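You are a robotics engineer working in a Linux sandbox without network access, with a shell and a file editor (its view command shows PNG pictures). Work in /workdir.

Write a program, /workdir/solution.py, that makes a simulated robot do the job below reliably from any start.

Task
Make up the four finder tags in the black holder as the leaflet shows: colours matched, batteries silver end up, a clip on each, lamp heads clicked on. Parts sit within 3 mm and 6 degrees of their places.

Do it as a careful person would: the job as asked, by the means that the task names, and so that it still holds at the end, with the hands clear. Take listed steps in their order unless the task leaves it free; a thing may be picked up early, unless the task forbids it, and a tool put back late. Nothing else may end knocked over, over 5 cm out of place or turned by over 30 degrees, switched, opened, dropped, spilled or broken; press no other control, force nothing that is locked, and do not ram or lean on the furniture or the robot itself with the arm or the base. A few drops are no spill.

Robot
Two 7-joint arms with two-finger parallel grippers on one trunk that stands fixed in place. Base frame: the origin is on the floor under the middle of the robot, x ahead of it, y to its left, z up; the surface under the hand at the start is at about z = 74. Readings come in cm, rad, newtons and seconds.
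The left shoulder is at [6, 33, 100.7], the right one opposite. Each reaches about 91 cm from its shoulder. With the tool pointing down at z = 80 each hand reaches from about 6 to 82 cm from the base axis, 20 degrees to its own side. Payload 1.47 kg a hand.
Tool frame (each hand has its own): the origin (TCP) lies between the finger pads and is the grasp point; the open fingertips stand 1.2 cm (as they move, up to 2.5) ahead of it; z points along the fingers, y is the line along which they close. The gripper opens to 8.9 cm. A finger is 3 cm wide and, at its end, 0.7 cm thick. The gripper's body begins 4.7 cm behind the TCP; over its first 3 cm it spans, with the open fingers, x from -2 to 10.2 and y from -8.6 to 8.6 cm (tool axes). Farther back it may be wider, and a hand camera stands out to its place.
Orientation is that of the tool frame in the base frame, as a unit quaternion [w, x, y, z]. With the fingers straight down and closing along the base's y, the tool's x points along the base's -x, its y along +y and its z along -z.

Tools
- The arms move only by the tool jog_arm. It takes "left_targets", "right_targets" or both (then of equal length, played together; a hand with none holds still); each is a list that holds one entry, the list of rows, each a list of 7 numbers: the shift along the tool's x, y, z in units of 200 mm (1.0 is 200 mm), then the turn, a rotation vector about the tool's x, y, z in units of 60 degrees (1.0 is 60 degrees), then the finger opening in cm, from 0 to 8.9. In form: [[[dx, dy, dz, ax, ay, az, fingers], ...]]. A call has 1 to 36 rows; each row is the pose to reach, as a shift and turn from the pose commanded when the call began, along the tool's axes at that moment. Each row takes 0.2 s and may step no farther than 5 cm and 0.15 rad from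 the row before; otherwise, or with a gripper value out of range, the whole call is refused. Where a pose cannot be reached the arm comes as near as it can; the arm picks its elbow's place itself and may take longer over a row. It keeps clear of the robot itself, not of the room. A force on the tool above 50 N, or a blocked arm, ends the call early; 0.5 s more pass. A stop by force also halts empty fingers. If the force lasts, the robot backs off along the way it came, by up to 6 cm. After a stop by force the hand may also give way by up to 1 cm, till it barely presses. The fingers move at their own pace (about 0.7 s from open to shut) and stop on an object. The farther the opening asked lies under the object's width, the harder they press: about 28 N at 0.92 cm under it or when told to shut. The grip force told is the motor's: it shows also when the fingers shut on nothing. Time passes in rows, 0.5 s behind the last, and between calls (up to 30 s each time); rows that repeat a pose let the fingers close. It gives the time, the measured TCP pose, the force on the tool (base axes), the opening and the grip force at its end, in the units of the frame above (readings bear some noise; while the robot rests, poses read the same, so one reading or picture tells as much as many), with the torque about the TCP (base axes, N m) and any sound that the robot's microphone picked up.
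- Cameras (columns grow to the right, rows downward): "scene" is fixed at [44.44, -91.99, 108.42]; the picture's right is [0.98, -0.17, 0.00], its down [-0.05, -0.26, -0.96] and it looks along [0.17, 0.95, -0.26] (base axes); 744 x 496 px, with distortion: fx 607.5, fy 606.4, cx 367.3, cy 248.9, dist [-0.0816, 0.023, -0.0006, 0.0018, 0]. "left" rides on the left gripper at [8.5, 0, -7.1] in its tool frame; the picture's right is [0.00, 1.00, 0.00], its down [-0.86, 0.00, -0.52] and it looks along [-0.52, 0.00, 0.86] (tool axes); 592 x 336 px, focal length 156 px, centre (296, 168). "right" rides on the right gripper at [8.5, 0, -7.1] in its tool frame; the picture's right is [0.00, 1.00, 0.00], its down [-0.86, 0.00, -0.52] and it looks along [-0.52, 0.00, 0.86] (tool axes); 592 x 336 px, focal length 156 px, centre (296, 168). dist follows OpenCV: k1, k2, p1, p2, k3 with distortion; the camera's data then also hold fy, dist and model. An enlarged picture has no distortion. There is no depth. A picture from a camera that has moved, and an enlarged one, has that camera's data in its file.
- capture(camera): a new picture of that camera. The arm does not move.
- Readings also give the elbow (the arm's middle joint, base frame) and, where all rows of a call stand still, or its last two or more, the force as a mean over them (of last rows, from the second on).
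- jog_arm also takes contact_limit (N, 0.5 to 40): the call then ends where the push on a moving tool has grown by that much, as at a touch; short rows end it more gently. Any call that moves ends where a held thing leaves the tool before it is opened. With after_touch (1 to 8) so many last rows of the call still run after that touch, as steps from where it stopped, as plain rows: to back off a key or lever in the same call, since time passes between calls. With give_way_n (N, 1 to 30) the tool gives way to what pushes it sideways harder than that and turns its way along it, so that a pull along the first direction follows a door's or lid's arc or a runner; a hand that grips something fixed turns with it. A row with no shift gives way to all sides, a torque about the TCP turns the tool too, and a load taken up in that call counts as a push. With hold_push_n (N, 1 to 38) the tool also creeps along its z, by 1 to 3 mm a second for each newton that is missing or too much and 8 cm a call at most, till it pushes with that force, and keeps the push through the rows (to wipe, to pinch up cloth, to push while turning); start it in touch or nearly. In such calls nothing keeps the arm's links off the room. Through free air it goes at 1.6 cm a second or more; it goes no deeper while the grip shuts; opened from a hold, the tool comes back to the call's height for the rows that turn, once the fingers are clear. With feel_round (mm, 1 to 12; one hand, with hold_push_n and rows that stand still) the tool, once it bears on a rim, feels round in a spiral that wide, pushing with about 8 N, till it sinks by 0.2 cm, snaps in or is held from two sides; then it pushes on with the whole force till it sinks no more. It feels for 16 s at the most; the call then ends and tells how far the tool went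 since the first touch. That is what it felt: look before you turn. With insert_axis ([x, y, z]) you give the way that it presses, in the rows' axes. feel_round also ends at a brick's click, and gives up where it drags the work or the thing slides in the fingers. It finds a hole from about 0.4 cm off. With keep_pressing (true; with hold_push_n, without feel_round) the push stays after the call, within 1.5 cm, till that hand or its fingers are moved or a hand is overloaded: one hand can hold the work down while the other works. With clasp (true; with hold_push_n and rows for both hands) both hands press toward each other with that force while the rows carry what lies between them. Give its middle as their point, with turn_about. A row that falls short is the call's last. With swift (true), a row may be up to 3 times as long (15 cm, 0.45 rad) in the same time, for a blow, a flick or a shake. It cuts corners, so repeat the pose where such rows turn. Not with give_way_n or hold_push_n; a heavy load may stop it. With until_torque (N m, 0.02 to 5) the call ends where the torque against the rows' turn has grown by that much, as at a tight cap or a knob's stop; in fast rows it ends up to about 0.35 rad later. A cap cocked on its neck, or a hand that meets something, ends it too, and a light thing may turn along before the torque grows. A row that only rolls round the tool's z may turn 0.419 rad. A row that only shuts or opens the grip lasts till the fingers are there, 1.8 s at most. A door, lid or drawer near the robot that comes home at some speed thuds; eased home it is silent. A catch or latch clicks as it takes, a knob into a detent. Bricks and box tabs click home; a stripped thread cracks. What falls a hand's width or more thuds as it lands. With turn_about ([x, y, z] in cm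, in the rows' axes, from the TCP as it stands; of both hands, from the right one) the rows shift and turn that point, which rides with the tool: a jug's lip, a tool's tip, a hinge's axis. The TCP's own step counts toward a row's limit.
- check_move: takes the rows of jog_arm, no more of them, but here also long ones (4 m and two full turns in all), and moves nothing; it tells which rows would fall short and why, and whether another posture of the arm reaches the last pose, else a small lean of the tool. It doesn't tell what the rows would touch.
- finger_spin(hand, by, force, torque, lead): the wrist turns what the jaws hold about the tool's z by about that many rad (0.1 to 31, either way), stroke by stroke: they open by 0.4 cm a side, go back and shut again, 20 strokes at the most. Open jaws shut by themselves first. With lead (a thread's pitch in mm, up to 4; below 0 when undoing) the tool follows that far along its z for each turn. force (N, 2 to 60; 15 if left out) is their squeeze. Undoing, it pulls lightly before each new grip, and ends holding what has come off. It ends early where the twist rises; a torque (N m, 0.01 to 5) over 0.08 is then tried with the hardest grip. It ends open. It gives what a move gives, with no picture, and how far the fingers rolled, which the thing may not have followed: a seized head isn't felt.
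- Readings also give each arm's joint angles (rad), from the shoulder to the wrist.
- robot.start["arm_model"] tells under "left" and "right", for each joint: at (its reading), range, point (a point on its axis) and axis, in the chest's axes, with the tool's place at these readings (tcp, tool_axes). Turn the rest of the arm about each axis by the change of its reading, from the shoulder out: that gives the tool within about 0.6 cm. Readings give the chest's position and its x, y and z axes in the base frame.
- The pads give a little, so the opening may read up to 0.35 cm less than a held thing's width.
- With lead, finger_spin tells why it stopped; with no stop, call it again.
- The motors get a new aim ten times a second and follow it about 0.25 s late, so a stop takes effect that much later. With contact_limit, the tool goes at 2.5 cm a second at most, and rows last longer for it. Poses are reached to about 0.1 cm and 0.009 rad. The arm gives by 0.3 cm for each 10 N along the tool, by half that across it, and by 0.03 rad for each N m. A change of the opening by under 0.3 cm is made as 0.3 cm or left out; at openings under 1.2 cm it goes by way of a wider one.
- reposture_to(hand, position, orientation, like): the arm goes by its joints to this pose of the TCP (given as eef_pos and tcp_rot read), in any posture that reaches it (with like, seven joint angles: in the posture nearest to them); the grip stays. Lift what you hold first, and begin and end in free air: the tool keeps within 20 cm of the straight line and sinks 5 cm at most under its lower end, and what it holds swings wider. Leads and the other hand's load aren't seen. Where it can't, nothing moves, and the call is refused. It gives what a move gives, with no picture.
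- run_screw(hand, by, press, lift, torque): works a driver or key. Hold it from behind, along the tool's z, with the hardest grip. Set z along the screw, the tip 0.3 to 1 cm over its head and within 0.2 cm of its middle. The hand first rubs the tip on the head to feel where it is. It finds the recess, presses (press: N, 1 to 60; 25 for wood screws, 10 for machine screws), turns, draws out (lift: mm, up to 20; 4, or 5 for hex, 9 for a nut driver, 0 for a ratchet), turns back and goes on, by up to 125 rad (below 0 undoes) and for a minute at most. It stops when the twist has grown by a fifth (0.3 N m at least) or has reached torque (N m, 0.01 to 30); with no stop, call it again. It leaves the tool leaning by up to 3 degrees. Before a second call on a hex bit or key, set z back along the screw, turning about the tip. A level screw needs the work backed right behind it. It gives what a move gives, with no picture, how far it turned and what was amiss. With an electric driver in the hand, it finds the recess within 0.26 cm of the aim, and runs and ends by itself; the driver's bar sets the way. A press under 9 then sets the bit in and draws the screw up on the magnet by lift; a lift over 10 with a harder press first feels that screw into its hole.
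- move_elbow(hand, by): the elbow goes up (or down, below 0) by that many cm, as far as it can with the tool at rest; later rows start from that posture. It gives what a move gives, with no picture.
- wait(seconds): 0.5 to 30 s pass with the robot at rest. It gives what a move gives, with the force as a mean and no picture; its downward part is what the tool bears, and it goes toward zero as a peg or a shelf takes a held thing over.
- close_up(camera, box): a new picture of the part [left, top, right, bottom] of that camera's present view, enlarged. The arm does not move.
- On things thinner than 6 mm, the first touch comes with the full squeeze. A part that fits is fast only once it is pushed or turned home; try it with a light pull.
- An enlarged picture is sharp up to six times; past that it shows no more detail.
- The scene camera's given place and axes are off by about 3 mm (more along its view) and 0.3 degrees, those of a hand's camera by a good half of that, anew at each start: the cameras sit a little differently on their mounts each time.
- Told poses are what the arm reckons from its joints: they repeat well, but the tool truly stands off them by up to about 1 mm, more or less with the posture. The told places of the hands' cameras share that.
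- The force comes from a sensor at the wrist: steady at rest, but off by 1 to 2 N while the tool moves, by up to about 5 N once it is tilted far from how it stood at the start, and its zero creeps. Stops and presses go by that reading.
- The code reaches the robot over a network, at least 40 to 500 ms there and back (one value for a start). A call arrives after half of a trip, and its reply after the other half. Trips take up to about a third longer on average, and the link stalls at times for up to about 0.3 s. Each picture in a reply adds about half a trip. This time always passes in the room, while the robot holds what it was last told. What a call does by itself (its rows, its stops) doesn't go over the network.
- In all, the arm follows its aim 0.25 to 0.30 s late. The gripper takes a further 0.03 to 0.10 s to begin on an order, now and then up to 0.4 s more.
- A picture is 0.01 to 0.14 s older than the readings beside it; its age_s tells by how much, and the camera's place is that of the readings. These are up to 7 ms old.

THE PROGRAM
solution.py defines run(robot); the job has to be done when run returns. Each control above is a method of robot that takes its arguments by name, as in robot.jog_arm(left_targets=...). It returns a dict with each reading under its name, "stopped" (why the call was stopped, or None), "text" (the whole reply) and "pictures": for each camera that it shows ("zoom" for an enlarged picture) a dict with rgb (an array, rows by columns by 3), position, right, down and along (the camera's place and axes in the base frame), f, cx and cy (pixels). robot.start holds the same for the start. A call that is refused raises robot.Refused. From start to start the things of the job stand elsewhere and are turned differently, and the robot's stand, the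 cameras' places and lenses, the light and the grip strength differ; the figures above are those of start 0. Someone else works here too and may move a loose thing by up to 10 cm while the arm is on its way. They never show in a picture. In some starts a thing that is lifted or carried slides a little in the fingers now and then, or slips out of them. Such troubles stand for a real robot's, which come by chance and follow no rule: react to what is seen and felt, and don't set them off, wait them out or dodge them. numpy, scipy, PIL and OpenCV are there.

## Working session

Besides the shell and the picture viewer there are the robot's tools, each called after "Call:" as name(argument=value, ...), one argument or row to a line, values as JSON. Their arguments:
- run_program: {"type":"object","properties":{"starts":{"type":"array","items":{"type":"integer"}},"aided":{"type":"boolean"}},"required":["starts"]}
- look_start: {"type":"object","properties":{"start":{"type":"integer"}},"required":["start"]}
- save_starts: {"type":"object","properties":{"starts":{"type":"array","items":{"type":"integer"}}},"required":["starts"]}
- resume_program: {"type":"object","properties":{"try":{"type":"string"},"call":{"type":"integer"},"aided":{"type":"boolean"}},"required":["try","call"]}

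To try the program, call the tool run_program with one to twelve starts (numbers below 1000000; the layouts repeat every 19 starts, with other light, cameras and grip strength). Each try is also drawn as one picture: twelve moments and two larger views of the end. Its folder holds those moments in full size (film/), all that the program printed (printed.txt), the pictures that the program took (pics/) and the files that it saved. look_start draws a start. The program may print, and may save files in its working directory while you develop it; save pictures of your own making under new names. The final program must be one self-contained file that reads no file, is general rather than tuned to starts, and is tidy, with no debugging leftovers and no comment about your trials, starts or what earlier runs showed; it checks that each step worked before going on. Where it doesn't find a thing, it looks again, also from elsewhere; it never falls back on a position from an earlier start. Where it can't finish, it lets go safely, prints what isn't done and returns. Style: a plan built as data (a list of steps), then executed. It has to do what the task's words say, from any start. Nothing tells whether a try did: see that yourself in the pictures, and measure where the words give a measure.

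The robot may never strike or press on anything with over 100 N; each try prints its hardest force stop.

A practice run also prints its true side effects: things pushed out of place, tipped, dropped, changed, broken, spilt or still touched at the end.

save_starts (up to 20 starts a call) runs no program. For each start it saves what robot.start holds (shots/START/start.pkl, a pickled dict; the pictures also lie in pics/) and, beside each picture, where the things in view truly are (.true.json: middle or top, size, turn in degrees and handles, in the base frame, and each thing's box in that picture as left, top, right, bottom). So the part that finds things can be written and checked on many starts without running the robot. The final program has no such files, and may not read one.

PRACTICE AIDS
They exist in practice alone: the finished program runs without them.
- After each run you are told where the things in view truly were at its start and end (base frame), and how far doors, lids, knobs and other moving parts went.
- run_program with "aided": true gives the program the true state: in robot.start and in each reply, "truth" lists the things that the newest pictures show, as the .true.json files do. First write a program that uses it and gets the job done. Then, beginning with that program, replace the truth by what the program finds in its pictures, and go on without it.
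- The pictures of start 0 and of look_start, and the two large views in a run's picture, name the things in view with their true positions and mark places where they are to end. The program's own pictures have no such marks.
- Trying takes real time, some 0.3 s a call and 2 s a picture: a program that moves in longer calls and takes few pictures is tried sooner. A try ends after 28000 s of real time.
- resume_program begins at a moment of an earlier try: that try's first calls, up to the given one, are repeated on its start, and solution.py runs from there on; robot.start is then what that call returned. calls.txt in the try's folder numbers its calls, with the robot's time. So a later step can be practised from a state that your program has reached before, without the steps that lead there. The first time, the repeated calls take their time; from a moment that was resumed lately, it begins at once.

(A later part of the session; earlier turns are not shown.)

```bash
cd /workdir && cat src/e_arm.py src/f_planner.py
```

```text
# ---------------------------------------------------------------- the arms

class Trouble(Exception):
    """A step did not go as planned."""


class FellShort(Trouble):
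    """An arm did not reach a pose from the posture that it was in."""


class OutOfReach(Trouble):
    """No arm gets to a place."""


class Chain:
    """An arm's joints, to foresee its posture at a tool pose."""

    def __init__(self, start, side):
        model = start["arm_model"][side]
        chest = pose(start["chest position"], np.transpose(start["chest axes"]))
        self.zero = np.array(model["at"])
        self.points = apply(chest, model["point"])
        self.axes = unit(np.array(model["axis"]) @ chest[:3, :3].T)
        self.tool = chest @ pose(model["tcp"], Rotation.from_matrix(np.transpose(model["tool_axes"])).as_matrix())

    def forward(self, joints):
        """Tool poses, and points and axes of the joints, for rows of joint angles."""
        moved = np.tile(np.eye(4), (len(joints), 1, 1))
        points, axes = [], []
        for point, axis, angles in zip(self.points, self.axes, (joints - self.zero).T):
            points.append(moved[:, :3, :3] @ point + moved[:, :3, 3])
            axes.append(moved[:, :3, :3] @ axis)
            moved[:, :3, :3] = moved[:, :3, :3] @ Rotation.from_rotvec(np.outer(angles, axis)).as_matrix()
            moved[:, :3, 3] = points[-1] - moved[:, :3, :3] @ point
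        return moved @ self.tool, np.stack(points, axis=1), np.stack(axes, axis=1)

    def solve(self, targets):
        """Elbow-up joint angles for tool poses, and how awkward each posture is (inf: out of reach)."""
        wrists = targets[:, :3, 3] - 24 * targets[:, :3, 2] - self.points[0]
        joints = np.tile([0, 0.3, 0, 1.8, 0, 1.3, 0], (len(targets), 1))
        joints[:, 0] = np.arctan2(wrists[:, 1], wrists[:, 0]) * np.sign(self.axes[0, 2])
        freedom = np.array([1, 1, 0.15, 1, 1, 1, 1])
        for k in range(24):
            tools, points, axes = self.forward(joints)
            turns = turn_vector(targets[:, :3, :3] @ tools[:, :3, :3].transpose(0, 2, 1))
            if k < 2:
                joints[:, 6] += np.sum(turns * axes[:, 6], axis=1)
                continue
            error = np.hstack([(targets[:, :3, 3] - tools[:, :3, 3]) / 30, turns])
            rates = np.concatenate([np.cross(axes, tools[:, None, :3, 3] - points) / 30, axes], axis=2)
            rates = rates * freedom[:, None]
            normal = rates.transpose(0, 2, 1) @ rates + 2e-3 * np.eye(6)
            steps = (rates @ np.linalg.solve(normal, error[..., None]))[..., 0] * freedom
            joints += steps / np.maximum(np.abs(steps).max(axis=1, keepdims=True) / 0.3, 1)
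        joints[:, 6] = (joints[:, 6] + np.pi) % (2 * np.pi) - np.pi
        margins = np.column_stack([joints[:, 3] - 0.75, 2.95 - joints[:, 3], 2.75 - np.abs(joints[:, 6]),
                                   joints[:, 5] - 0.15, 2.9 - joints[:, 5], 2.2 - np.abs(joints[:, 4])])
        cost = np.sum(np.clip(1 - margins / 0.4, 0, None) ** 2, axis=1) + 0.05 * joints[:, 6] ** 2
        reached = (np.linalg.norm(error, axis=1) < 0.01) & (margins.min(axis=1) > -0.12)
        return joints, np.where(reached, cost + 6 * (margins.min(axis=1) < 0), np.inf)


class Arm:
    """One arm with its gripper and camera."""

    def __init__(self, robot, side):
        self.robot, self.side = robot, side
        self.outward = EY if side == "left" else -EY
        self.chain = Chain(robot.start, side)
        self.width = WIDEST
        self.mount, self.calibrated = MOUNT, False
        self.tint = USUAL_TINT
        self.offset, self.snapped = np.zeros(3), False
        self.read(robot.start)
        self.first_view = View(robot.start["pictures"][side], MOUNT, self.opening, self.tint)
        self.agree_with(self.first_view, 1.0)

    def read(self, reply, sent=None):
        """Take in the readings.  Rows count from the commanded pose, which the tool misses by a hair."""
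        reading = {key[len(self.side) + 1:]: value for key, value in reply.items() if key.startswith(self.side)}
        turned = Rotation.from_quat(np.roll(reading["tcp_rot"], -1)).as_matrix()
        self.tool = pose(self.offset + reading["eef_pos"], turned)
        self.aim = self.tool
        if sent is not None and not reply["stopped"] and gap(sent, self.tool)[0] < 0.2:
            self.aim = between(sent, self.tool, 0.3)
        self.joints = np.array(reading["joint angles"])
        self.opening = reading["opening"]
        self.force = np.array(reading.get("mean force", reading["contact_force"]))
        self.stopped = reply["stopped"]
        self.snapped |= "snap" in reply["text"]

    def agree_with(self, view, share):
        """The readings and the camera's data place the tool a little apart; the camera's place counts."""
        shift = share * (view.tool - self.tool)[:3, 3]
        self.offset, self.tool, self.aim = self.offset + shift, shifted(self.tool, shift), shifted(self.aim, shift)

    def rows(self, poses):
        steps = [inverse(self.aim) @ target for target in poses]
        return [[[*map(float, step[:3, 3] / 20), *map(float, turn_vector(step[:3, :3]) / (60 * DEG)),
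                  float(self.width)] for step in steps]]

    def follow(self, poses, **options):
        """Play poses as rows; returns why the arm stopped early, or None."""
        while poses:
            count = next((k for k, target in enumerate(poses[:36]) if gap(self.tool, target)[1] > 2.4), 36)
            sent, poses = poses[:count], poses[count:]
            self.read(self.robot.jog_arm(**{self.side + "_targets": self.rows(sent)}, **options), sent[-1])
            if self.stopped or (poses and gap(self.tool, sent[-1])[0] > 1):
                return self.stopped or "it fell short"
        return None

    def line(self, waypoints, pace):
        return self.line_from(self.aim, waypoints, pace)

    @staticmethod
    def line_from(start, waypoints, pace):
        """Poses from start through waypoints, at most pace cm apart."""
        stops = [start, *waypoints]
        gaps = np.array([gap(a, b) for a, b in zip(stops, stops[1:])])
        ends = np.cumsum(np.maximum(gaps[:, 0] / pace, gaps[:, 1] / min(0.11, pace / 10)) + 1e-6)
        poses = []
        for way in np.linspace(0, ends[-1], int(ends[-1]) + 2)[1:]:
            k = min(np.searchsorted(ends, way), len(ends) - 1)
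            begun = ends[k - 1] if k else 0
            poses.append(between(stops[k], stops[k + 1], (way - begun) / (ends[k] - begun)))
        return poses

    def go(self, *waypoints, pace=3.0, loosely=False):
        """Move through waypoints in free air; loosely means that it may end short of the last."""
        stopped = self.follow(self.line(waypoints, pace) + [waypoints[-1]])
        distance, angle = gap(self.tool, waypoints[-1])
        if self.stopped:
            raise Trouble(f"the {self.side} arm was stopped: {stopped}")
        if not loosely and (distance > 0.4 or angle > 2 * DEG):
            raise FellShort(f"the {self.side} arm fell short")

    def nudge(self, shift, pace=0.4, **options):
        return self.follow(self.line([shifted(self.aim, shift)], pace), **options)

    def align(self, target, axis):
        """Go to a pose, and creep till the tool is within a hair of it across an axis."""
        self.go(target, pace=0.4)
        for hair in (0.03, 0.04, 0.05, 0.06, 0.07):
            error = np.cross(np.cross(axis, (target - self.tool)[:3, 3]), axis)
            if np.linalg.norm(error) < hair:
                return
            self.nudge(error)

    def set_fingers(self, width):
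        self.width = float(np.clip(width, 0, WIDEST))
        self.follow([self.aim] * 2)

    def reposture(self, target):
        joints = self.chain.solve(target[None])[0][0]
        told = shifted(target, -self.offset)
        self.read(self.robot.reposture_to(
            hand=self.side, position=told[:3, 3].tolist(), like=joints.tolist(),
            orientation=np.roll(Rotation.from_matrix(told[:3, :3]).as_quat(), 1).tolist()))

    def view(self, points=None):
        """A picture: the whole view, or one enlarged as far as it still holds the points."""
        if points is None:
            picture = self.robot.capture(camera=self.side)["pictures"][self.side]
        else:
            wide = self.first_view
            pixels = wide.project(apply(wide.camera @ inverse(self.tool @ self.mount), points))[0]
            low, high = np.clip(pixels.min(axis=0), 0, wide.size), np.clip(pixels.max(axis=0), 0, wide.size)
            half = wide.size / 2 * np.clip(np.max((high - low) / wide.size), 1 / 6, 0.9)
            middle = np.clip((low + high) / 2, half, wide.size - half)
            box = np.r_[middle - half, middle + half].tolist()
            picture = self.robot.close_up(camera=self.side, box=box)["pictures"]["zoom"]
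        view = View(picture, self.mount, self.opening, self.tint)
        self.agree_with(view, 0.6)
        keep(view, picture, self)  #dev
        return view

    def calibrate(self):
        """Find how the camera truly sits on the hand, from where it sees the fingertips."""
        views = []
        for width, sides in ((WIDEST, [(-1,), (1,)]), (2.4, [(-1, 1)])):
            self.set_fingers(width)
            for both in sides:
                tips = lattice([-2, 2], np.outer(both, width / 2 + np.array([-0.5, 1.3])).ravel(),
                               tip_reach(width) + np.array([-1.6, 0.4]))
                views.append(self.view(apply(self.tool, tips)))
        found = fit([finger_marks(view.opening) for view in views], views, np.eye(4),
                    (0.2,) * 3 + (0.003,) * 3, 0.2, None, held=True, pivot=MOUNT[:3, 3])
        note("calibrate", self.side, found.at[:3, 3], turn_vector(found.at[:3, :3]), found.support)  #dev
        if found.support > 0.5:
            self.mount, self.calibrated = inverse(found.at) @ self.mount, True


# ---------------------------------------------------------------- room to move

CELL = 0.1
ROOMS = (0.1, 0.22, 0.4, 0.7)
ROOM_COSTS = np.array([np.inf, 3.0, 1.2, 0.3, 0.0])


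def depth_in(cells):
    """For each of these cells, how far it is to the nearest other one."""
    return cv2.distanceTransform(cells.astype(np.uint8), cv2.DIST_L2, 5) * CELL


class Ground:
    """The table as seen from above: where it is bare, and how high other people's things may stand."""

    def __init__(self, holder):
        self.level = holder.at[2, 3]
        self.corner = holder.at[:3, 3] - (45, 55, 0)
        self.counts, self.charted = (800, 1200), False
        self.top, self.bare = np.zeros((2, *self.counts[::-1]), bool)
        self.clutter = np.zeros(self.counts[::-1], np.float32)

    def cells(self, points):
        index = np.round((points[..., :2] - self.corner[:2]) / CELL).astype(np.int32)
        return np.clip(index[..., 1], 0, self.counts[1] - 1), np.clip(index[..., 0], 0, self.counts[0] - 1)

    def raster(self, things):
        heights = np.zeros_like(self.clutter)
        for thing in things:
            points = thing.points
            np.maximum.at(heights, self.cells(points), points[:, 2] - self.level)
        return heights

    def room(self, things):
        """For each cell, how far it is from these things and from all that is not bare table."""
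        return depth_in(self.bare & (self.raster(things) == 0))

    def tally(self, views, things):
        """For each cell, in how many views it is seen at all, as bare table, and as pale."""
        totals = np.zeros((3, *self.clutter.shape), np.float32)
        for view in views:
            clear = ~view.blind & ~np.any([view.cover(thing, 1) for thing in things], axis=0)
            for total, image in zip(totals, (clear, clear & (view.paints == PAINTS.index("table")),
                                             clear & (view.paints == PAINTS.index("grey")))):
                total += view.plan(image.astype(np.float32), self.corner, CELL, self.counts)
        return totals

    def flat(self, votes, seen, things):
        """The cells for which enough of the views speak, and those under the things."""
        return (votes > 0.45 * np.maximum(seen, 1)) | (cv2.dilate(self.raster(things), disc(0.8, CELL)) > 0)

    def stretch(self, cells, thing):
        """The unbroken stretch of these cells on which a thing lies."""
        cells = cv2.morphologyEx(cells.astype(np.uint8), cv2.MORPH_OPEN, disc(1.5, CELL))
        labels = cv2.connectedComponents(cv2.morphologyEx(cells, cv2.MORPH_CLOSE, disc(2.0, CELL)))[1]
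        return (labels > 0) & (labels == labels[self.cells(thing.middle)])

    def heaps(self, seen, bare, pale):
        """Beyond the top, pale clutter may slope up as the leaflet does; any other is taken as a tall box too."""
        boxes = cv2.morphologyEx((~self.top & (seen > 0.5) & (pale + bare < 0.3 * seen)).astype(np.uint8),
                                 cv2.MORPH_OPEN, disc(1.2, CELL))
        return np.maximum(np.minimum(1.5 * depth_in(~self.top), 22), 8.5 * boxes).astype(np.float32)

    def chart(self, views, things):
        seen, bare, pale = self.tally(views, things)
        flat = self.flat(bare, seen, things)
        self.top = self.stretch(flat, things[0])
        self.bare = flat & self.top
        self.clutter = self.heaps(seen, bare, pale)
        self.clutter[:, :np.flatnonzero(self.top.sum(axis=0) > 200)[0] + 10] = 0
        self.charted = True
        keep_ground(self)  #dev

    def annex(self, views, things, stray):
        """A part lies beside the top and level with it, so the pale ground round it is a table too."""
        seen, bare, pale = self.tally(views, things)
        near = depth_in(self.raster([stray]) == 0) < 14
        self.top |= self.stretch(near & self.flat(bare + pale, seen, things), stray)
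        self.clutter[near] = np.minimum(self.clutter, self.heaps(seen, bare, pale))[near]
        keep_ground(self)  #dev


class Terrain:
    """The heights of all things on the table, widened by several margins."""

    def __init__(self, ground, things):
        self.ground = ground
        heights = ground.raster(things)
        widened = [cv2.dilate(heights, disc(room, CELL)) for room in ROOMS]
        self.layers = [np.where(layer > 0, layer + room, 0.06 + 0.25 * room) for layer, room in zip(widened, ROOMS)]
        self.wide = np.maximum(cv2.dilate(widened[-1], disc(0.8, CELL)), cv2.dilate(ground.clutter, disc(0.5, CELL)))

    def placed(self, tools, points):
        world = points @ tools[:, :3, :3].transpose(0, 2, 1).astype(np.float32) + tools[:, None, :3, 3]
        return self.ground.cells(world), world[..., 2] - self.ground.level

    def cost(self, tools, points):
        """How cramped it is for points of the tool's frame to come straight down to each tool pose."""
        costs = []
        for k in range(0, len(tools), 100):
            cells, heights = self.placed(tools[k:k + 100], points)
            room = np.sum([np.all(heights > layer[cells], axis=1) for layer in self.layers], axis=0)
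            into = np.max(self.ground.clutter[cells] - heights, axis=1)
            costs.append(ROOM_COSTS[room] + np.where(into > 0, 10 + 3 * into, np.clip(into + 1.5, 0, None) ** 2))
        return np.concatenate(costs)

    def lift(self, tools, points, unknown=0):
        """By how much each tool pose must rise to pass well over everything, and over unknown things so high."""
        cells, heights = self.placed(tools, points)
        return np.max(np.maximum(self.wide[cells], unknown) - heights, axis=1) + 1.2


# ---------------------------------------------------------------- grips

Grip = namedtuple("Grip", "part width cost rough", defaults=(False,))
Kind = namedtuple("Kind", "name shape grips mouth overhang play touch")
Move = namedtuple("Move", "cost arm part tool grip slack goals")
Push = namedtuple("Push", "cost arm part tool shift")
SLACKS = {0.9: 0.0, 0.45: 1.2}
CLIP_LEANS = np.arange(-168, 181, 15)


def grip_at(lean, spin, anchor, across, depth, width):
    """The part's pose in the tool's frame, when its anchor lies between the pads, depth behind the tips.

    At lean 0 the tool points down the part's axis; a positive lean turns the camera toward its top.
    """
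    rotation = turn(EZ * spin) @ frame(-EZ, -EX) @ turn(EY * lean)
    return inverse(pose(anchor - rotation @ (across, 0, tip_reach(width) - depth), rotation))


def bite(part, width, line):
    """How much of a contact line lies well on the pads."""
    points = apply(part, np.linspace(*line, 41))
    behind = tip_reach(width) - points[:, 2]
    on_pads = (np.abs(points[:, 0]) < PAD_HALF_WIDTH - 0.12) & (behind > 0.25) & (behind < PAD_LENGTH)
    return on_pads.mean() * np.linalg.norm(line[1] - line[0])


def lean_cost(lean):
    """Aiming is surest where the camera looks nearly down the part's axis."""
    return float(np.clip(abs(lean - 45 * DEG) / (45 * DEG) - 0.4, 0, 1.5) ** 2)


def round_grips(width, ends, heights, depths, least, enough):
    grips = []
    for lean, height, depth in itertools.product(np.arange(-170, 181, 10) * DEG, heights, depths):
        part = grip_at(lean, 0, height * EZ, 0, depth, width)
        held = bite(part, width, np.outer(ends, EZ))
        if held >= least:
            grips.append(Grip(part, width, 2 * max(1 - held / enough, 0) + lean_cost(lean)))
    return grips


def ring_grips():
    """A clip's ring has twelve flats: it sits firmly on these, and may roll off a corner."""
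    holds = [(lean, across, depth) for lean in CLIP_LEANS
             for across, depth in ((0, 0.6), (0, 0.85), (0.7, 0.7), (-0.7, 0.7), (0, 1.1))]
    holds += [(lean, across, 0.22) for lean in (0, 180) for across in (0, 0.7, -0.7)]
    holds += [(lean, across, depth) for lean in CLIP_LEANS if 60 < abs(lean) < 120
              for across in (1.05, -1.05) for depth in (0.6, 0.4)]
    grips = []
    spins = {0: 1.4, 15: 0, -15: 0, 30: 1.6, -30: 1.6, 55: 1.8, -55: 1.8, 75: 2, -75: 2, 90: 1.4}
    for (angle, askew), half in itertools.product(spins.items(), (0, 180)):
        spin = (angle + half) * DEG
        closing = heading(spin + 90 * DEG)
        extent = CLIP.points @ closing
        width, anchor = np.ptp(extent), RING_HEIGHT / 2 * EZ + closing * (extent.max() + extent.min()) / 2
        for lean, across, depth in holds:
            cost = askew + lean_cost(lean * DEG) + abs(depth - 0.85) + abs(across)
            part = grip_at(lean * DEG, spin, anchor, across, depth, width)
            grips.append(Grip(part, round(width, 2), cost, rough=abs(across) > 1 or abs(angle) == 75))
    return grips


def pinches(closing, width, faces):
    """Grips on two flat faces of a clip, given by points midway between them, where the rest leaves room."""
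    anchor, grips = faces.mean(axis=0), []
    rest = CLIP.points[np.abs((CLIP.points - anchor) @ closing) > width / 2 + 0.02]
    for angle, side in itertools.product(np.arange(0, 360, 15) * DEG, (1, -1)):
        rotation = frame(side * closing)[:, [1, 2, 0]] @ turn(EY * angle)
        (x, _, z), (rest_x, _, rest_z) = ((faces - anchor) @ rotation).T, ((rest - anchor) @ rotation).T
        for across in np.arange(-7, 8) * 0.3:
            on_pads = np.abs(x - across) < PAD_HALF_WIDTH - 0.12
            deepest = rest_z[np.abs(rest_x - across) < PAD_HALF_WIDTH + 0.25].min(initial=z.max()) - 0.15
            for tip in np.arange(deepest, z.min(), -0.35):
                held = np.mean(on_pads & (z < tip - 0.2))
                if held > 0.12:
                    tool = pose(anchor + rotation @ (across, 0, tip - tip_reach(width)), rotation)
                    grips.append(Grip(inverse(tool), width, 5 - 3 * min(held, 0.4), rough=True))
    return grips


def clip_grips():
    return (ring_grips() + pinches(EZ, RING_HEIGHT, rings(1.11, [RING_HEIGHT / 2], 48))
            + pinches(EY, 0.97, lattice([1.45], [0], np.linspace(-2.3, 0.6, 30))))


def end_grips(length, depth):
    """Grips from end to end, to free a lying part that has no room at its sides."""
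    rotation = np.column_stack([-EY, EZ, -EX])
    tools = [pose(length / 2 * EZ - rotation @ (across, 0, tip_reach(length) - depth), rotation)
             for across in (-1.15, -0.6, 0, 0.6, 1.15)]
    return [Grip(inverse(tool), length, 4, rough=True) for tool in tools]


# A part meets the rim of its seat when it is mouth short of where it is let go, and is clear of the
# seat overhang higher up.  It goes in if it is off by no more than play, and is lowered with touch N.
BARRELS = Kind("barrel", BARREL, end_grips(BARREL_TOP, 0.7)
               + round_grips(2.18, (0.1, BARREL_SHOULDER), (2.5, 3.3, 4.0, 4.6), (0.4, 0.8, 1.2), 1.2, 2.0),
               mouth=HOLDER_TOP - HOLE_FLOOR, overhang=0, play=0.15, touch=8)
BATTERIES = Kind("battery", BATTERY, end_grips(BATTERY_TOP, 0.33)
                 + round_grips(1.0, (0, 4.25), (2.2, 3.4, 3.8, 4.2), (0.33, 0.55, 0.8), 0.6, 1.2),
                 mouth=1.8, overhang=0, play=0.11, touch=4)
CLIPS = Kind("clip", CLIP, clip_grips(), mouth=BARREL_TOP - BARREL_SHOULDER, overhang=1.2, play=0.07, touch=2.5)
HEADS = Kind("lamp head", HEAD, end_grips(HEAD_TOP, 0.7)
             + round_grips(2.55, (0, 3.39), (1.5, 2.0, 2.5, 3.0), (0.2, 0.45, 0.7, 1.0), 1.3, 2.4),
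             mouth=BARREL_TOP - BARREL_SHOULDER - RING_HEIGHT, overhang=0.8, play=0.1, touch=4)
KINDS = {kind.shape: kind for kind in (BARRELS, BATTERIES, CLIPS, HEADS)}


def spun(shape, at, step=15):
    """The poses that a part of this shape looks the same in."""
    if shape is CLIP:
        return at[None]
    at = pose(at[:3, 3], frame(at[:3, 2], EZ if abs(at[2, 2]) < 0.9 else EX))
    return np.array([at @ pose(rotation=turn(EZ * angle)) for angle in np.arange(0, 360, step) * DEG])


def slant_cost(tools):
    """Tools are best kept near upright, with the fingers closing level."""
    tilt, roll = np.arccos(np.clip(-tools[:, 2, 2], -1, 1)), np.abs(np.arcsin(np.clip(tools[:, 2, 1], -1, 1)))
    cost = 0.5 * (tilt / (50 * DEG)) ** 3 + (roll / (12 * DEG)) ** 2 + 3 * (tilt > 82 * DEG)
    return np.where((tilt < 97 * DEG) & (roll < 35 * DEG), cost, np.inf)


def pick_options(part, terrain, arms, breadth):
    """The ways to take a part, as moves that have no goals yet; the cheapest first."""
    grips = KINDS[part.shape].grips
    poses = spun(part.shape, part.at)
    tools = (poses[None] @ np.array([inverse(grip.part) for grip in grips])[:, None]).reshape(-1, 4, 4)
    which = np.repeat(np.arange(len(grips)), len(poses))
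    slant = slant_cost(tools)
    costs = slant + np.array([grip.cost for grip in grips])[which]
    for miss in part.misses:
        costs += 3 * ((np.linalg.norm(tools[:, :3, 3] - miss[:3, 3], axis=1) < 2.5)
                      & (np.einsum("nij,ij->n", tools[:, :3, :3], miss[:3, :3]) > 1 + 2 * np.cos(25 * DEG)))
    widths = np.array([grip.width for grip in grips])[which]
    tips = tools[:, 2, 3] + tools[:, 2, 2] * tip_reach(widths) - 1.6 * np.abs(tools[:, 2, 0])
    usable = np.flatnonzero((slant < 4.5) & (tips > terrain.ground.level + 0.08))
    usable = usable[np.argsort(costs[usable])[:breadth]]
    cramped, slacks = np.full(len(tools), np.inf), np.zeros(len(tools))
    for width, (slack, extra) in itertools.product(set(widths[usable]), SLACKS.items()):
        some = usable[(widths[usable] == width) & (cramped[usable] > extra)]
        if len(some):
            cost = terrain.cost(tools[some], hand_points(round(width + slack, 1))) + extra
            slacks[some] = np.where(cost < cramped[some], slack, slacks[some])
            cramped[some] = np.minimum(cost, cramped[some])
    usable = usable[np.isfinite(cramped[usable])]
    moves = {}
    for arm, extra in arms.items() if len(usable) else ():
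        raised = tools[usable] + pose(5 * EZ) - np.eye(4)
        totals = costs[usable] + cramped[usable] + arm.chain.solve(raised)[1] + extra
        for i, total in sorted(zip(usable, totals), key=lambda item: item[1]):
            if np.isfinite(total):
                moves.setdefault((arm, which[i]), Move(total, arm, part, tools[i], grips[which[i]], slacks[i], None))
    return sorted(moves.values(), key=lambda move: move.cost)


def best_setting(arm, held, width, goals, terrain, inertia=0.0):
    """Cost and index of the goal pose to which an arm brings a part best, held as it is.

    inertia is the cost of turning the tool by a rad from how it stands.
    """
    tools = goals @ inverse(held)
    costs = slant_cost(tools)
    if inertia:
        costs += inertia * np.array([gap(tool, arm.tool)[1] for tool in tools])
    for stage in (lambda some: arm.chain.solve(some + pose(3 * EZ) - np.eye(4))[1],
                  lambda some: terrain.cost(some, hand_points(round(width + 0.8, 1))),
                  lambda some: 0.3 * terrain.cost(some, hand_points(round(width, 1)))):
        usable = np.isfinite(costs)
        if usable.any():
            costs[usable] += stage(tools[usable])
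    return float(costs.min()), int(costs.argmin())


def best_move(options, goals, terrain, limit=np.inf):
    """The cheapest of the options, counting in what it costs to bring the part to one of the goals."""
    best, barred = None, set()
    for move in options:
        if move.cost >= limit:
            break
        key = move.arm, tuple(np.round(move.grip.part[:3, :3], 2).ravel())
        tools = goals @ inverse(move.grip.part)
        if key in barred or move.cost + slant_cost(tools).min() >= limit:
            continue
        cost = move.cost + best_setting(move.arm, move.grip.part, move.grip.width, goals, terrain)[0]
        if cost < limit:
            best, limit = move._replace(cost=cost, goals=goals), cost
        elif not np.isfinite(cost) and not np.isfinite(move.arm.chain.solve(tools)[1] + slant_cost(tools)).any():
            barred.add(key)
    return best


def slideways(part, others, ground):
    """The shifts by which a part can be slid to where there is more room, each with its cost."""
    heights, room, points = ground.raster(others), ground.room(others), part.points
    lengths = np.arange(0, 8.1, 0.5)
    for way in map(heading, np.arange(0, 360, 15) * DEG):
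        swept = points + lengths[:, None, None] * way
        hits = np.sum(heights[ground.cells(swept)] > swept[..., 2] - ground.level + 0.1, axis=1)
        rooms = np.minimum(room[ground.cells(swept)].min(axis=1), 2.2)
        costs = np.where(np.minimum.accumulate(hits <= hits[0]), 2 * (2.2 - rooms) + 0.2 * lengths, np.inf)
        rolling = 6 * np.linalg.norm(np.cross(way, part.at[:3, 2])) if part.shape in ROUND else 0
        if rooms[costs.argmin()] > rooms[0] + 0.6:
            yield lengths[costs.argmin()] * way, costs.min() + rolling


def pushes_by(part, shift, cost, ground):
    """The places behind a part from which the shut fingertips give it a shift; off its middle it may turn away."""
    way, tips = unit(shift), ground.level + 0.25
    aside = np.cross(EZ, way)
    ahead, beside = np.array([way, aside]) @ (part.points[part.points[:, 2] > tips] - part.middle).T
    for quarter, side, space in itertools.product(range(4), np.arange(-7, 8) * 0.4, (0.3, 1.0)):
        half_depth, half_width = (0.72, 1.6) if quarter % 2 else (1.6, 0.72)
        lane = np.abs(beside - side) < half_width
        if lane.any() and np.ptp(beside[lane]) > 0.45:
            spot = part.middle + (ahead[lane].min() - half_depth - space) * way + side * aside
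            tool = pose(np.r_[spot[:2], tips + tip_reach(0)], turn(EZ * quarter * 90 * DEG) @ frame(-EZ, way))
            yield Push(cost + (1 + 2 * abs(side)) / half_width, None, part, tool, shift + space * way)


def best_push(part, others, ground, arms):
    """The cheapest way to push a part into the open with the shut fingertips, or None."""
    pushes = [push for shift, cost in slideways(part, others, ground) for push in pushes_by(part, shift, cost, ground)]
    before, beside = Terrain(ground, others + [part]), Terrain(ground, others)
    cramped = before.cost(np.array([push.tool for push in pushes]), hand_points(0)) if pushes else []
    pushes = [push._replace(cost=push.cost + cost) for push, cost in zip(pushes, cramped) if np.isfinite(cost)]
    if not pushes:
        return None
    starts, costs = np.array([push.tool for push in pushes]), np.array([push.cost for push in pushes])
    for share in np.linspace(0.2, 1, 5):
        ends = np.array([shifted(push.tool, share * push.shift) for push in pushes])
        costs += 0.4 * beside.cost(ends, hand_points(0))
    totals = np.array([costs + extra + np.maximum(arm.chain.solve(starts + pose(5 * EZ) - np.eye(4))[1],
                                                  arm.chain.solve(ends)[1]) for arm, extra in arms.items()])
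    side, best = np.unravel_index(totals.argmin(), totals.shape)
    return pushes[best]._replace(cost=totals.min(), arm=list(arms)[side]) if np.isfinite(totals.min()) else None
```

```bash
cd /workdir && cat src/g_bench.py
```

```text
# ---------------------------------------------------------------- knowing the table and moving over it

SURVEY_SPOTS = ((0, 26), (-16, 26), (0, 3), (-16, 3), (-16, -20), (0, -20))
SURVEY_SHIFTS = ((0, 0, 0), (-3, -14, 0), (-3, 14, 0), (5, 0, 0))
LOOKING_DOWN = frame(-EZ) @ turn(EY * 20 * DEG)
Load = namedtuple("Load", "part at width")


def box_round(point, radius):
    return point + radius * lattice(*[(-1, 1)] * 3) * 0.8


class Bench:
    """The two arms, and what is known of the things on the table."""

    def __init__(self, robot):
        self.robot = robot
        self.arms = [Arm(robot, side) for side in ("left", "right")]
        self.arm = self.load = self.ground = None
        self.holder, self.rack = Thing("holder", HOLDER), Thing("battery rack", RACK)
        self.fixtures = [self.holder, self.rack, Thing("peg board", PEG_BOARD)]
        self.parts = [Thing(f"{colour} {kind.name}", kind.shape, colour)
                      for kind in (BARRELS, HEADS) for colour in COLOURS]
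        self.parts += [Thing(kind.name, kind.shape) for kind in (BATTERIES, CLIPS) for _ in COLOURS]

    def things(self, *without):
        return [thing for thing in self.fixtures + self.parts if thing.at is not None and thing not in without]

    def terrain(self, *without):
        return Terrain(self.ground, self.things(*without))

    def lose(self, part):
        note("lost", part.name)  #dev
        if part.at is not None:
            part.last_seen = part.middle
        part.at, part.sure, part.tag = None, False, None

    # ---- moving

    def park(self, arm):
        arm.reposture(pose((25, 0, 102) + 55 * arm.outward, frame(-EZ)))

    def rise(self):
        """Straight up, till the hand may swing about freely."""
        arm = self.arm
        lift = max(self.terrain().lift(arm.tool[None], self.carried())[0] + 6,
                   self.ground.level + 16 - apply(arm.tool, self.carried())[:, 2].min())
        if lift > 0.5:
            arm.go(shifted(arm.tool, lift * EZ), pace=4.0, loosely=True)

    def use(self, arm):
        """Only one arm is over the table at a time.  Its camera is calibrated when it first gets there."""
        if arm is self.arm:
            return
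        if self.arm:
            self.rise()
            self.park(self.arm)
        self.arm = arm
        if not arm.calibrated:
            self.travel(pose(self.holder.at[:3, 3] + (-17, 0, 22) + 18 * arm.outward, LOOKING_DOWN), loosely=True)
            arm.calibrate()
            arm.tint = arm.view().tint_at(apply(self.holder.at, lattice(np.arange(-20, 4, 0.5), range(-20, 21), [0])))

    def carried(self):
        """Points on the hand and on what it holds, in the tool's frame."""
        points = hand_points(round(max(self.arm.opening, self.arm.width), 1))
        return np.vstack([points, apply(self.load.at, self.load.part.shape.points)]) if self.load else points

    def tallest(self):
        """How high a part may stand that someone has put in the way; a load is carried no higher than need be."""
        if not self.load:
            return BARREL_TOP
        return max((BARREL_TOP if part.at is None else part.points[:, 2].max() - self.ground.level
                    for part in self.parts if not part.tag and part is not self.load.part), default=0)

    def route(self, target):
        """Poses that lead to right above the target, at the lowest safe height."""
        arm, points = self.arm, self.carried()
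        joints = arm.chain.solve(np.array([arm.tool, shifted(target, 3 * EZ)]))[0]
        distance, swing = gap(arm.tool, target)[0], np.abs(joints[1] - joints[0])
        shares = np.linspace(0, 1, int(max(distance / 2.5, swing.max() / 0.15)) + 2)
        route = np.array([between(arm.tool, target, share) for share in shares])
        if swing[6] > 1.5 or swing[4] > 0.8:
            swung = arm.chain.forward(joints[0] + np.outer(shares, joints[1] - joints[0]))[0]
            route[1:-1, :3, :3] = swung[1:-1, :3, :3]
        unknown = self.tallest() if np.linalg.norm((target - arm.tool)[:2, 3]) > 12 else 0
        heights = route[:, 2, 3] + np.maximum(self.terrain().lift(route, points, unknown), 0)
        heights = np.max([heights, np.r_[heights[1:], 0], np.r_[0, heights[:-1]]], axis=0)
        route[:, 2, 3] = np.minimum(np.maximum.accumulate(heights), np.maximum.accumulate(heights[::-1])[::-1])
        return route

    def travel(self, target, loosely=False):
        """Up, across and down to the target.  A long way with an empty hand is gone by the joints."""
        arm = self.arm
        joints = arm.chain.solve(shifted(target, 3 * EZ)[None])[0][0]
        awkward = abs(arm.joints[2]) > 0.5 or abs(joints[0] - arm.joints[0]) > 0.45 or abs(joints[6]) > 2.2
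        pace = 2.5 if self.load else 4.0
        if self.load or not awkward or gap(arm.tool, target)[0] < 3:
            with contextlib.suppress(FellShort):
                arm.go(*self.route(target), target, pace=pace)
                return
            note("  fell short; swing")  #dev
        self.swing_over(target)
        arm.go(*self.route(target), target, pace=pace, loosely=loosely)

    def swing_over(self, target):
        """Get into the usual posture, in free air above the target."""
        self.rise()
        lift = max(self.route(target)[:, 2, 3].max() + 5 - target[2, 3],
                   self.ground.level + 16 - apply(target, self.carried())[:, 2].min())
        inward = unit((self.arm.chain.points[0] - target[:3, 3]) * (1, 1, 0))
        for more in (0, 7, 14):
            above = np.array([shifted(target, (lift + more) * EZ + back * inward) for back in range(0, 25, 4)])
            with contextlib.suppress(self.robot.Refused):
                self.arm.reposture(above[np.isfinite(self.arm.chain.solve(above)[1]).argmax()])
                return
            note("  swing refused")  #dev

    # ---- looking

    def viewpoint(self, point, distance, slants, target=None, unlike=None):
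        """An arm and its tool pose for a look at a point, from a direction unlike a given one.

        How a fitted clip is turned shows best from the side of its tail.
        """
        lines = [np.sin(slant) * heading(angle) - np.cos(slant) * EZ for slant in np.array(slants) * DEG
                 for angle in (np.arange(0, 360, 30) * DEG if slant else [0])]
        others = self.things(target)
        tools, costs = [], []
        for line in lines:
            eye = point - distance * line
            cost = 2 * abs(angle_between(line, -EZ) - slants[0] * DEG)
            if target:
                hiders = in_the_way(eye, point, target.shape.radius, others)
                cost += 6 * (1 - unhidden(eye, target.points[::23], hiders).mean())
            if target and target.tag and target.shape is CLIP:
                cost += 12 * max(abs(line @ self.holder.at[:3, 1]) - 0.3, 0)
            if unlike is not None:
                cost += 8 * max(40 * DEG - angle_between(line, unlike), 0)
            for roll, lean in itertools.product(np.arange(-90, 91, 30) * DEG, (8 * DEG, 24 * DEG)):
                rotation = frame(line, heading(roll)) @ turn(EY * lean)
                tools.append(pose(eye - rotation @ MOUNT[:3, 3], rotation))
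                costs.append(cost + 0.8 * abs(roll) + 0.5 * lean)
        tools, costs = np.array(tools), np.array(costs)
        points = hand_points(WIDEST)[::3]
        costs += slant_cost(tools) + 20 * np.maximum(self.terrain().lift(tools, points), 0)
        costs += 20 * np.maximum(self.ground.level + 7.5 - tools[:, 2, 3] - 2.5 * tools[:, 2, 2], 0)
        totals = np.array([costs + arm.chain.solve(tools)[1] + 1.5 * (arm is not self.arm) for arm in self.arms])
        side, best = np.unravel_index(totals.argmin(), totals.shape)
        if totals[side, best] > 25:
            raise OutOfReach("there is no place to look from")
        return self.arms[side], tools[best]

    def look_from(self, arm, tool):
        self.use(arm)
        self.travel(tool, loosely=True)

    def look_down(self, spots, size):
        """Views from high above of the stretches of table round some spots, as far as they can be reached."""
        for spot in spots:
            with contextlib.suppress(OutOfReach):
                self.look_from(*self.viewpoint(spot, 30, (0, 12, 24)))
                yield self.arm.view(spot + lattice([-size[0], size[0]], [-size[1], size[1]], [0]))

    def close_views(self, point, radius, target=None, slants=(25, 12, 38, 0)):
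        """Two enlarged views of a place, from different sides."""
        views = []
        for _ in range(2):
            unlike = unit(point - views[0].eye) if views else None
            self.look_from(*self.viewpoint(point, 19.5, slants, target, unlike))
            views.append(self.arm.view(box_round(point, radius)))
        return views

    def inspect(self, part):
        """Look closely at how a loose part lies; returns whether it is there."""
        spot, others, views = part.middle, self.things(part), []
        with contextlib.suppress(OutOfReach):
            views = self.close_views(spot, part.shape.radius + 1.5, part)
        quality, at = pin_down(part, views, spot, self.ground.level, others)
        if views and quality < CLEAR_FIT:
            quality, at = max((quality, at), judge(part, views, part.at, ANYHOW, 0.3, others), key=lambda item: item[0])
        if part.shape is CLIP and quality > FAIR_FIT:
            quality, at, plain = find_tail(part, views, at, others)
            if not plain:
                views += self.close_views(spot, part.shape.radius + 1.5, part, slants=(50, 38, 25))
                quality, at, _ = find_tail(part, views, at, others)
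        note("inspect", part.name, quality, at)  #dev
        if quality > FAIR_FIT:
            part.at, part.sure = at, True
        else:
            self.lose(part)
        return part.at is not None

    def confirm(self, part, at):
        """Look closely whether a missing part lies at a pose."""
        part.at = at
        found = self.inspect(part)
        part.last_seen = None
        return found

    def find(self, like, views, low, high):
        """Search a region for the missing parts like this one, and look closely where the views leave a doubt."""
        missing = [part for part in self.parts if part.name == like.name and part.at is None]
        ground = self.ground
        spots = spots_of(like, views, low, high, ground.level, ground, self.things())[:6 + 2 * len(missing)]
        for board, level, known in board_tops(self.things()):
            spots += spots_of(like, views, board.points.min(axis=0), board.points.max(axis=0), level, ground, known)[:3]
        doubtful = []
        for spot in spots:
            quality, at = pin_down(like, views, spot, ground.level, self.things())
            note("find", like.name, spot, quality)  #dev
            if quality > CLEAR_FIT:
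                missing.pop(0).at = at
            elif quality > 0.35:
                doubtful.append((quality, at))
            if not missing:
                return
        for _, at in sorted(doubtful, key=lambda item: -item[0])[:len(missing) + 2]:
            vacant = all(np.linalg.norm(apply(at, like.shape.middle) - part.middle) > 0.8
                         for part in self.parts if part.at is not None)
            if missing and vacant and self.confirm(missing[0], at):
                missing.pop(0)

    def find_stray(self, part, views, low, high):
        """A part that has rolled away may lie on a table beside this one."""
        ground, others = self.ground, self.things()
        for spot in spots_of(part, views, low, high, ground.level, None, others)[:4]:
            if not ground.top[ground.cells(spot)] and pin_down(part, views, spot, ground.level, others)[0] > FAIR_FIT:
                above = list(self.look_down(np.r_[spot[:2], ground.level] + lattice([0], [-4, 4], [0]), (15, 22)))
                quality, at = pin_down(part, above, spot, ground.level, others)
                note("stray", part.name, spot, quality, len(above))  #dev
                if quality > CLEAR_FIT and len(above) > 1:
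                    part.at = at
                    ground.annex(above, self.things(), part)
                    return

    def find_holder(self):
        """Find the holder roughly in the first pictures, or else in new ones from elsewhere."""
        views = [arm.first_view for arm in self.arms]
        for arm, y in zip(self.arms[::-1] * 2 + [None], (-5, 10, -30, 35, None)):
            if self.place_holder(views, (25, -55), (95, 55)):
                return
            if arm:
                arm.reposture(pose((45, y, START_LEVEL + 28), LOOKING_DOWN))
                views = [arm.view()]
                self.park(arm)
        raise Trouble("the holder is not to be seen")

    def place_holder(self, views, low, high):
        quality, at = search(self.holder, views, headings(HOLDER, np.eye(4), 4 * DEG), np.r_[low[:2], START_LEVEL],
                             np.r_[high[:2], START_LEVEL], 0.6, (1, 1, 0.3, 0.001, 0.001, 0.5), [])
        note("holder", quality, at)  #dev
        if quality > FAIR_FIT:
            self.holder.at = pose(at[:3, 3], frame(EZ, at[:3, 0]))
        return quality > FAIR_FIT

    def survey(self, shift=(0, 0, 0)):
        """Look over the whole table; the first time, also chart it."""
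        spots = apply(self.holder.at, [(x, y, 0) for x, y in SURVEY_SPOTS]) + shift
        low, high = spots.min(axis=0) - (14, 14, 0), spots.max(axis=0) + (16, 22, 0)
        views, wide = [], []
        for view in self.look_down(spots, (14, 25)):
            views.append(view)
            if not self.ground.charted and view.eye[0] > spots[:, 0].mean():
                wide.append(self.arm.view())
        if self.ground.charted:
            self.take_stock(views, low, high)
            for part in self.parts:
                if part.at is None and part.shape in ROUND:
                    self.find_stray(part, views, low, high)
            return
        if not self.place_holder(views, low, high):
            self.holder.at = None
            raise Trouble("the holder is not where it seemed to be")
        self.ground = Ground(self.holder)
        self.find_boards(views, low, high)
        self.ground.chart(views + wide, self.things())
        self.take_stock(views, low, high)
        self.ground.chart(views + wide, self.things())

    def take_stock(self, views, low, high):
        """Keep what still lies as known in these views, and search a region for the rest."""
        self.find_boards(views, low, high)
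        for part in self.gone(views):
            self.lose(part)
        self.find_racked_batteries(views)
        for part in {part.name: part for part in self.parts if part.at is None}.values():
            self.find(part, views, low, high)

    def find_boards(self, views, low, high):
        """The battery rack and the peg board, unless they are seen to stand where they did."""
        spread, level = (1, 1, 0.05, 0.002, 0.002, 0.5), self.ground.level
        for board in self.fixtures[1:]:
            known = self.things(board)
            if board.at is None or judge(board, views, board.at, spread, 0.2, known)[0] < FAIR_FIT:
                quality, at = search(board, views, headings(board.shape, np.eye(4), 5 * DEG)[:36],
                                     np.r_[low[:2], level], np.r_[high[:2], level], 0.5, spread, known, tries=3)
                note(board.name, quality, at)  #dev
                board.at = at if quality > (FAIR_FIT if board.at is None else CLEAR_FIT) else board.at

    def find_racked_batteries(self, views):
        batteries = [part for part in self.parts if part.shape is BATTERY]
        for y in ROW_PLACES if self.rack.at is not None else ():
            place = self.rack.at @ pose((0, y, RACK_FLOOR))
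            missing = [part for part in batteries if part.at is None]
            if missing and all(part.at is None or shape_gap(BATTERY, part.at, place)[0] > 1 for part in batteries):
                flipped = place @ pose(BATTERY_TOP * EZ, turn(EX * np.pi))
                quality, at = best_fit(missing[0], views, (place, flipped), (0.1, 0.1, 0.05, 0.04, 0.04, 1), 0.15,
                                       self.things())
                note("racked", quality, at)  #dev
                if quality > 0.65:
                    missing[0].at = at
                elif quality > 0.4:
                    self.confirm(missing[0], at)

    def gone(self, views):
        """The loose parts in whose places the views show something else."""
        gone = []
        for part in self.parts:
            if part.at is not None and not part.tag:
                near = [view for view in views if view.scale(part.middle) > 6]
                paints, count = agreement(part, part.at, near, self.things(part))
                if count > 12 and paints < 0.3: note("  weak", part.name, paints, count)  #dev
                if count > 22 and paints < (0.1 if part.colour else -0.5):
                    gone.append(part)
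        return gone

    def review(self):
        """Check in a wide view that the loose parts round the hand still lie where they did."""
        gone = self.gone([self.arm.view()])
        for part in gone:
            self.lose(part)
        if gone:
            raise Trouble(f"the {gone[0].name} has been moved")

    def find_lost(self):
        """Look for the parts that have gone, first round where they were and then everywhere."""
        for part in self.parts:
            if part.at is None and part.last_seen is not None:
                spot, part.last_seen = np.r_[part.last_seen[:2], self.ground.level], None
                views = list(self.look_down(spot + lattice([-3], [-7, 7], [0]), (15, 22)))
                self.take_stock(views, spot - (15, 20, 0), spot + (15, 20, 0))
                if part.at is None:
                    self.survey()
```

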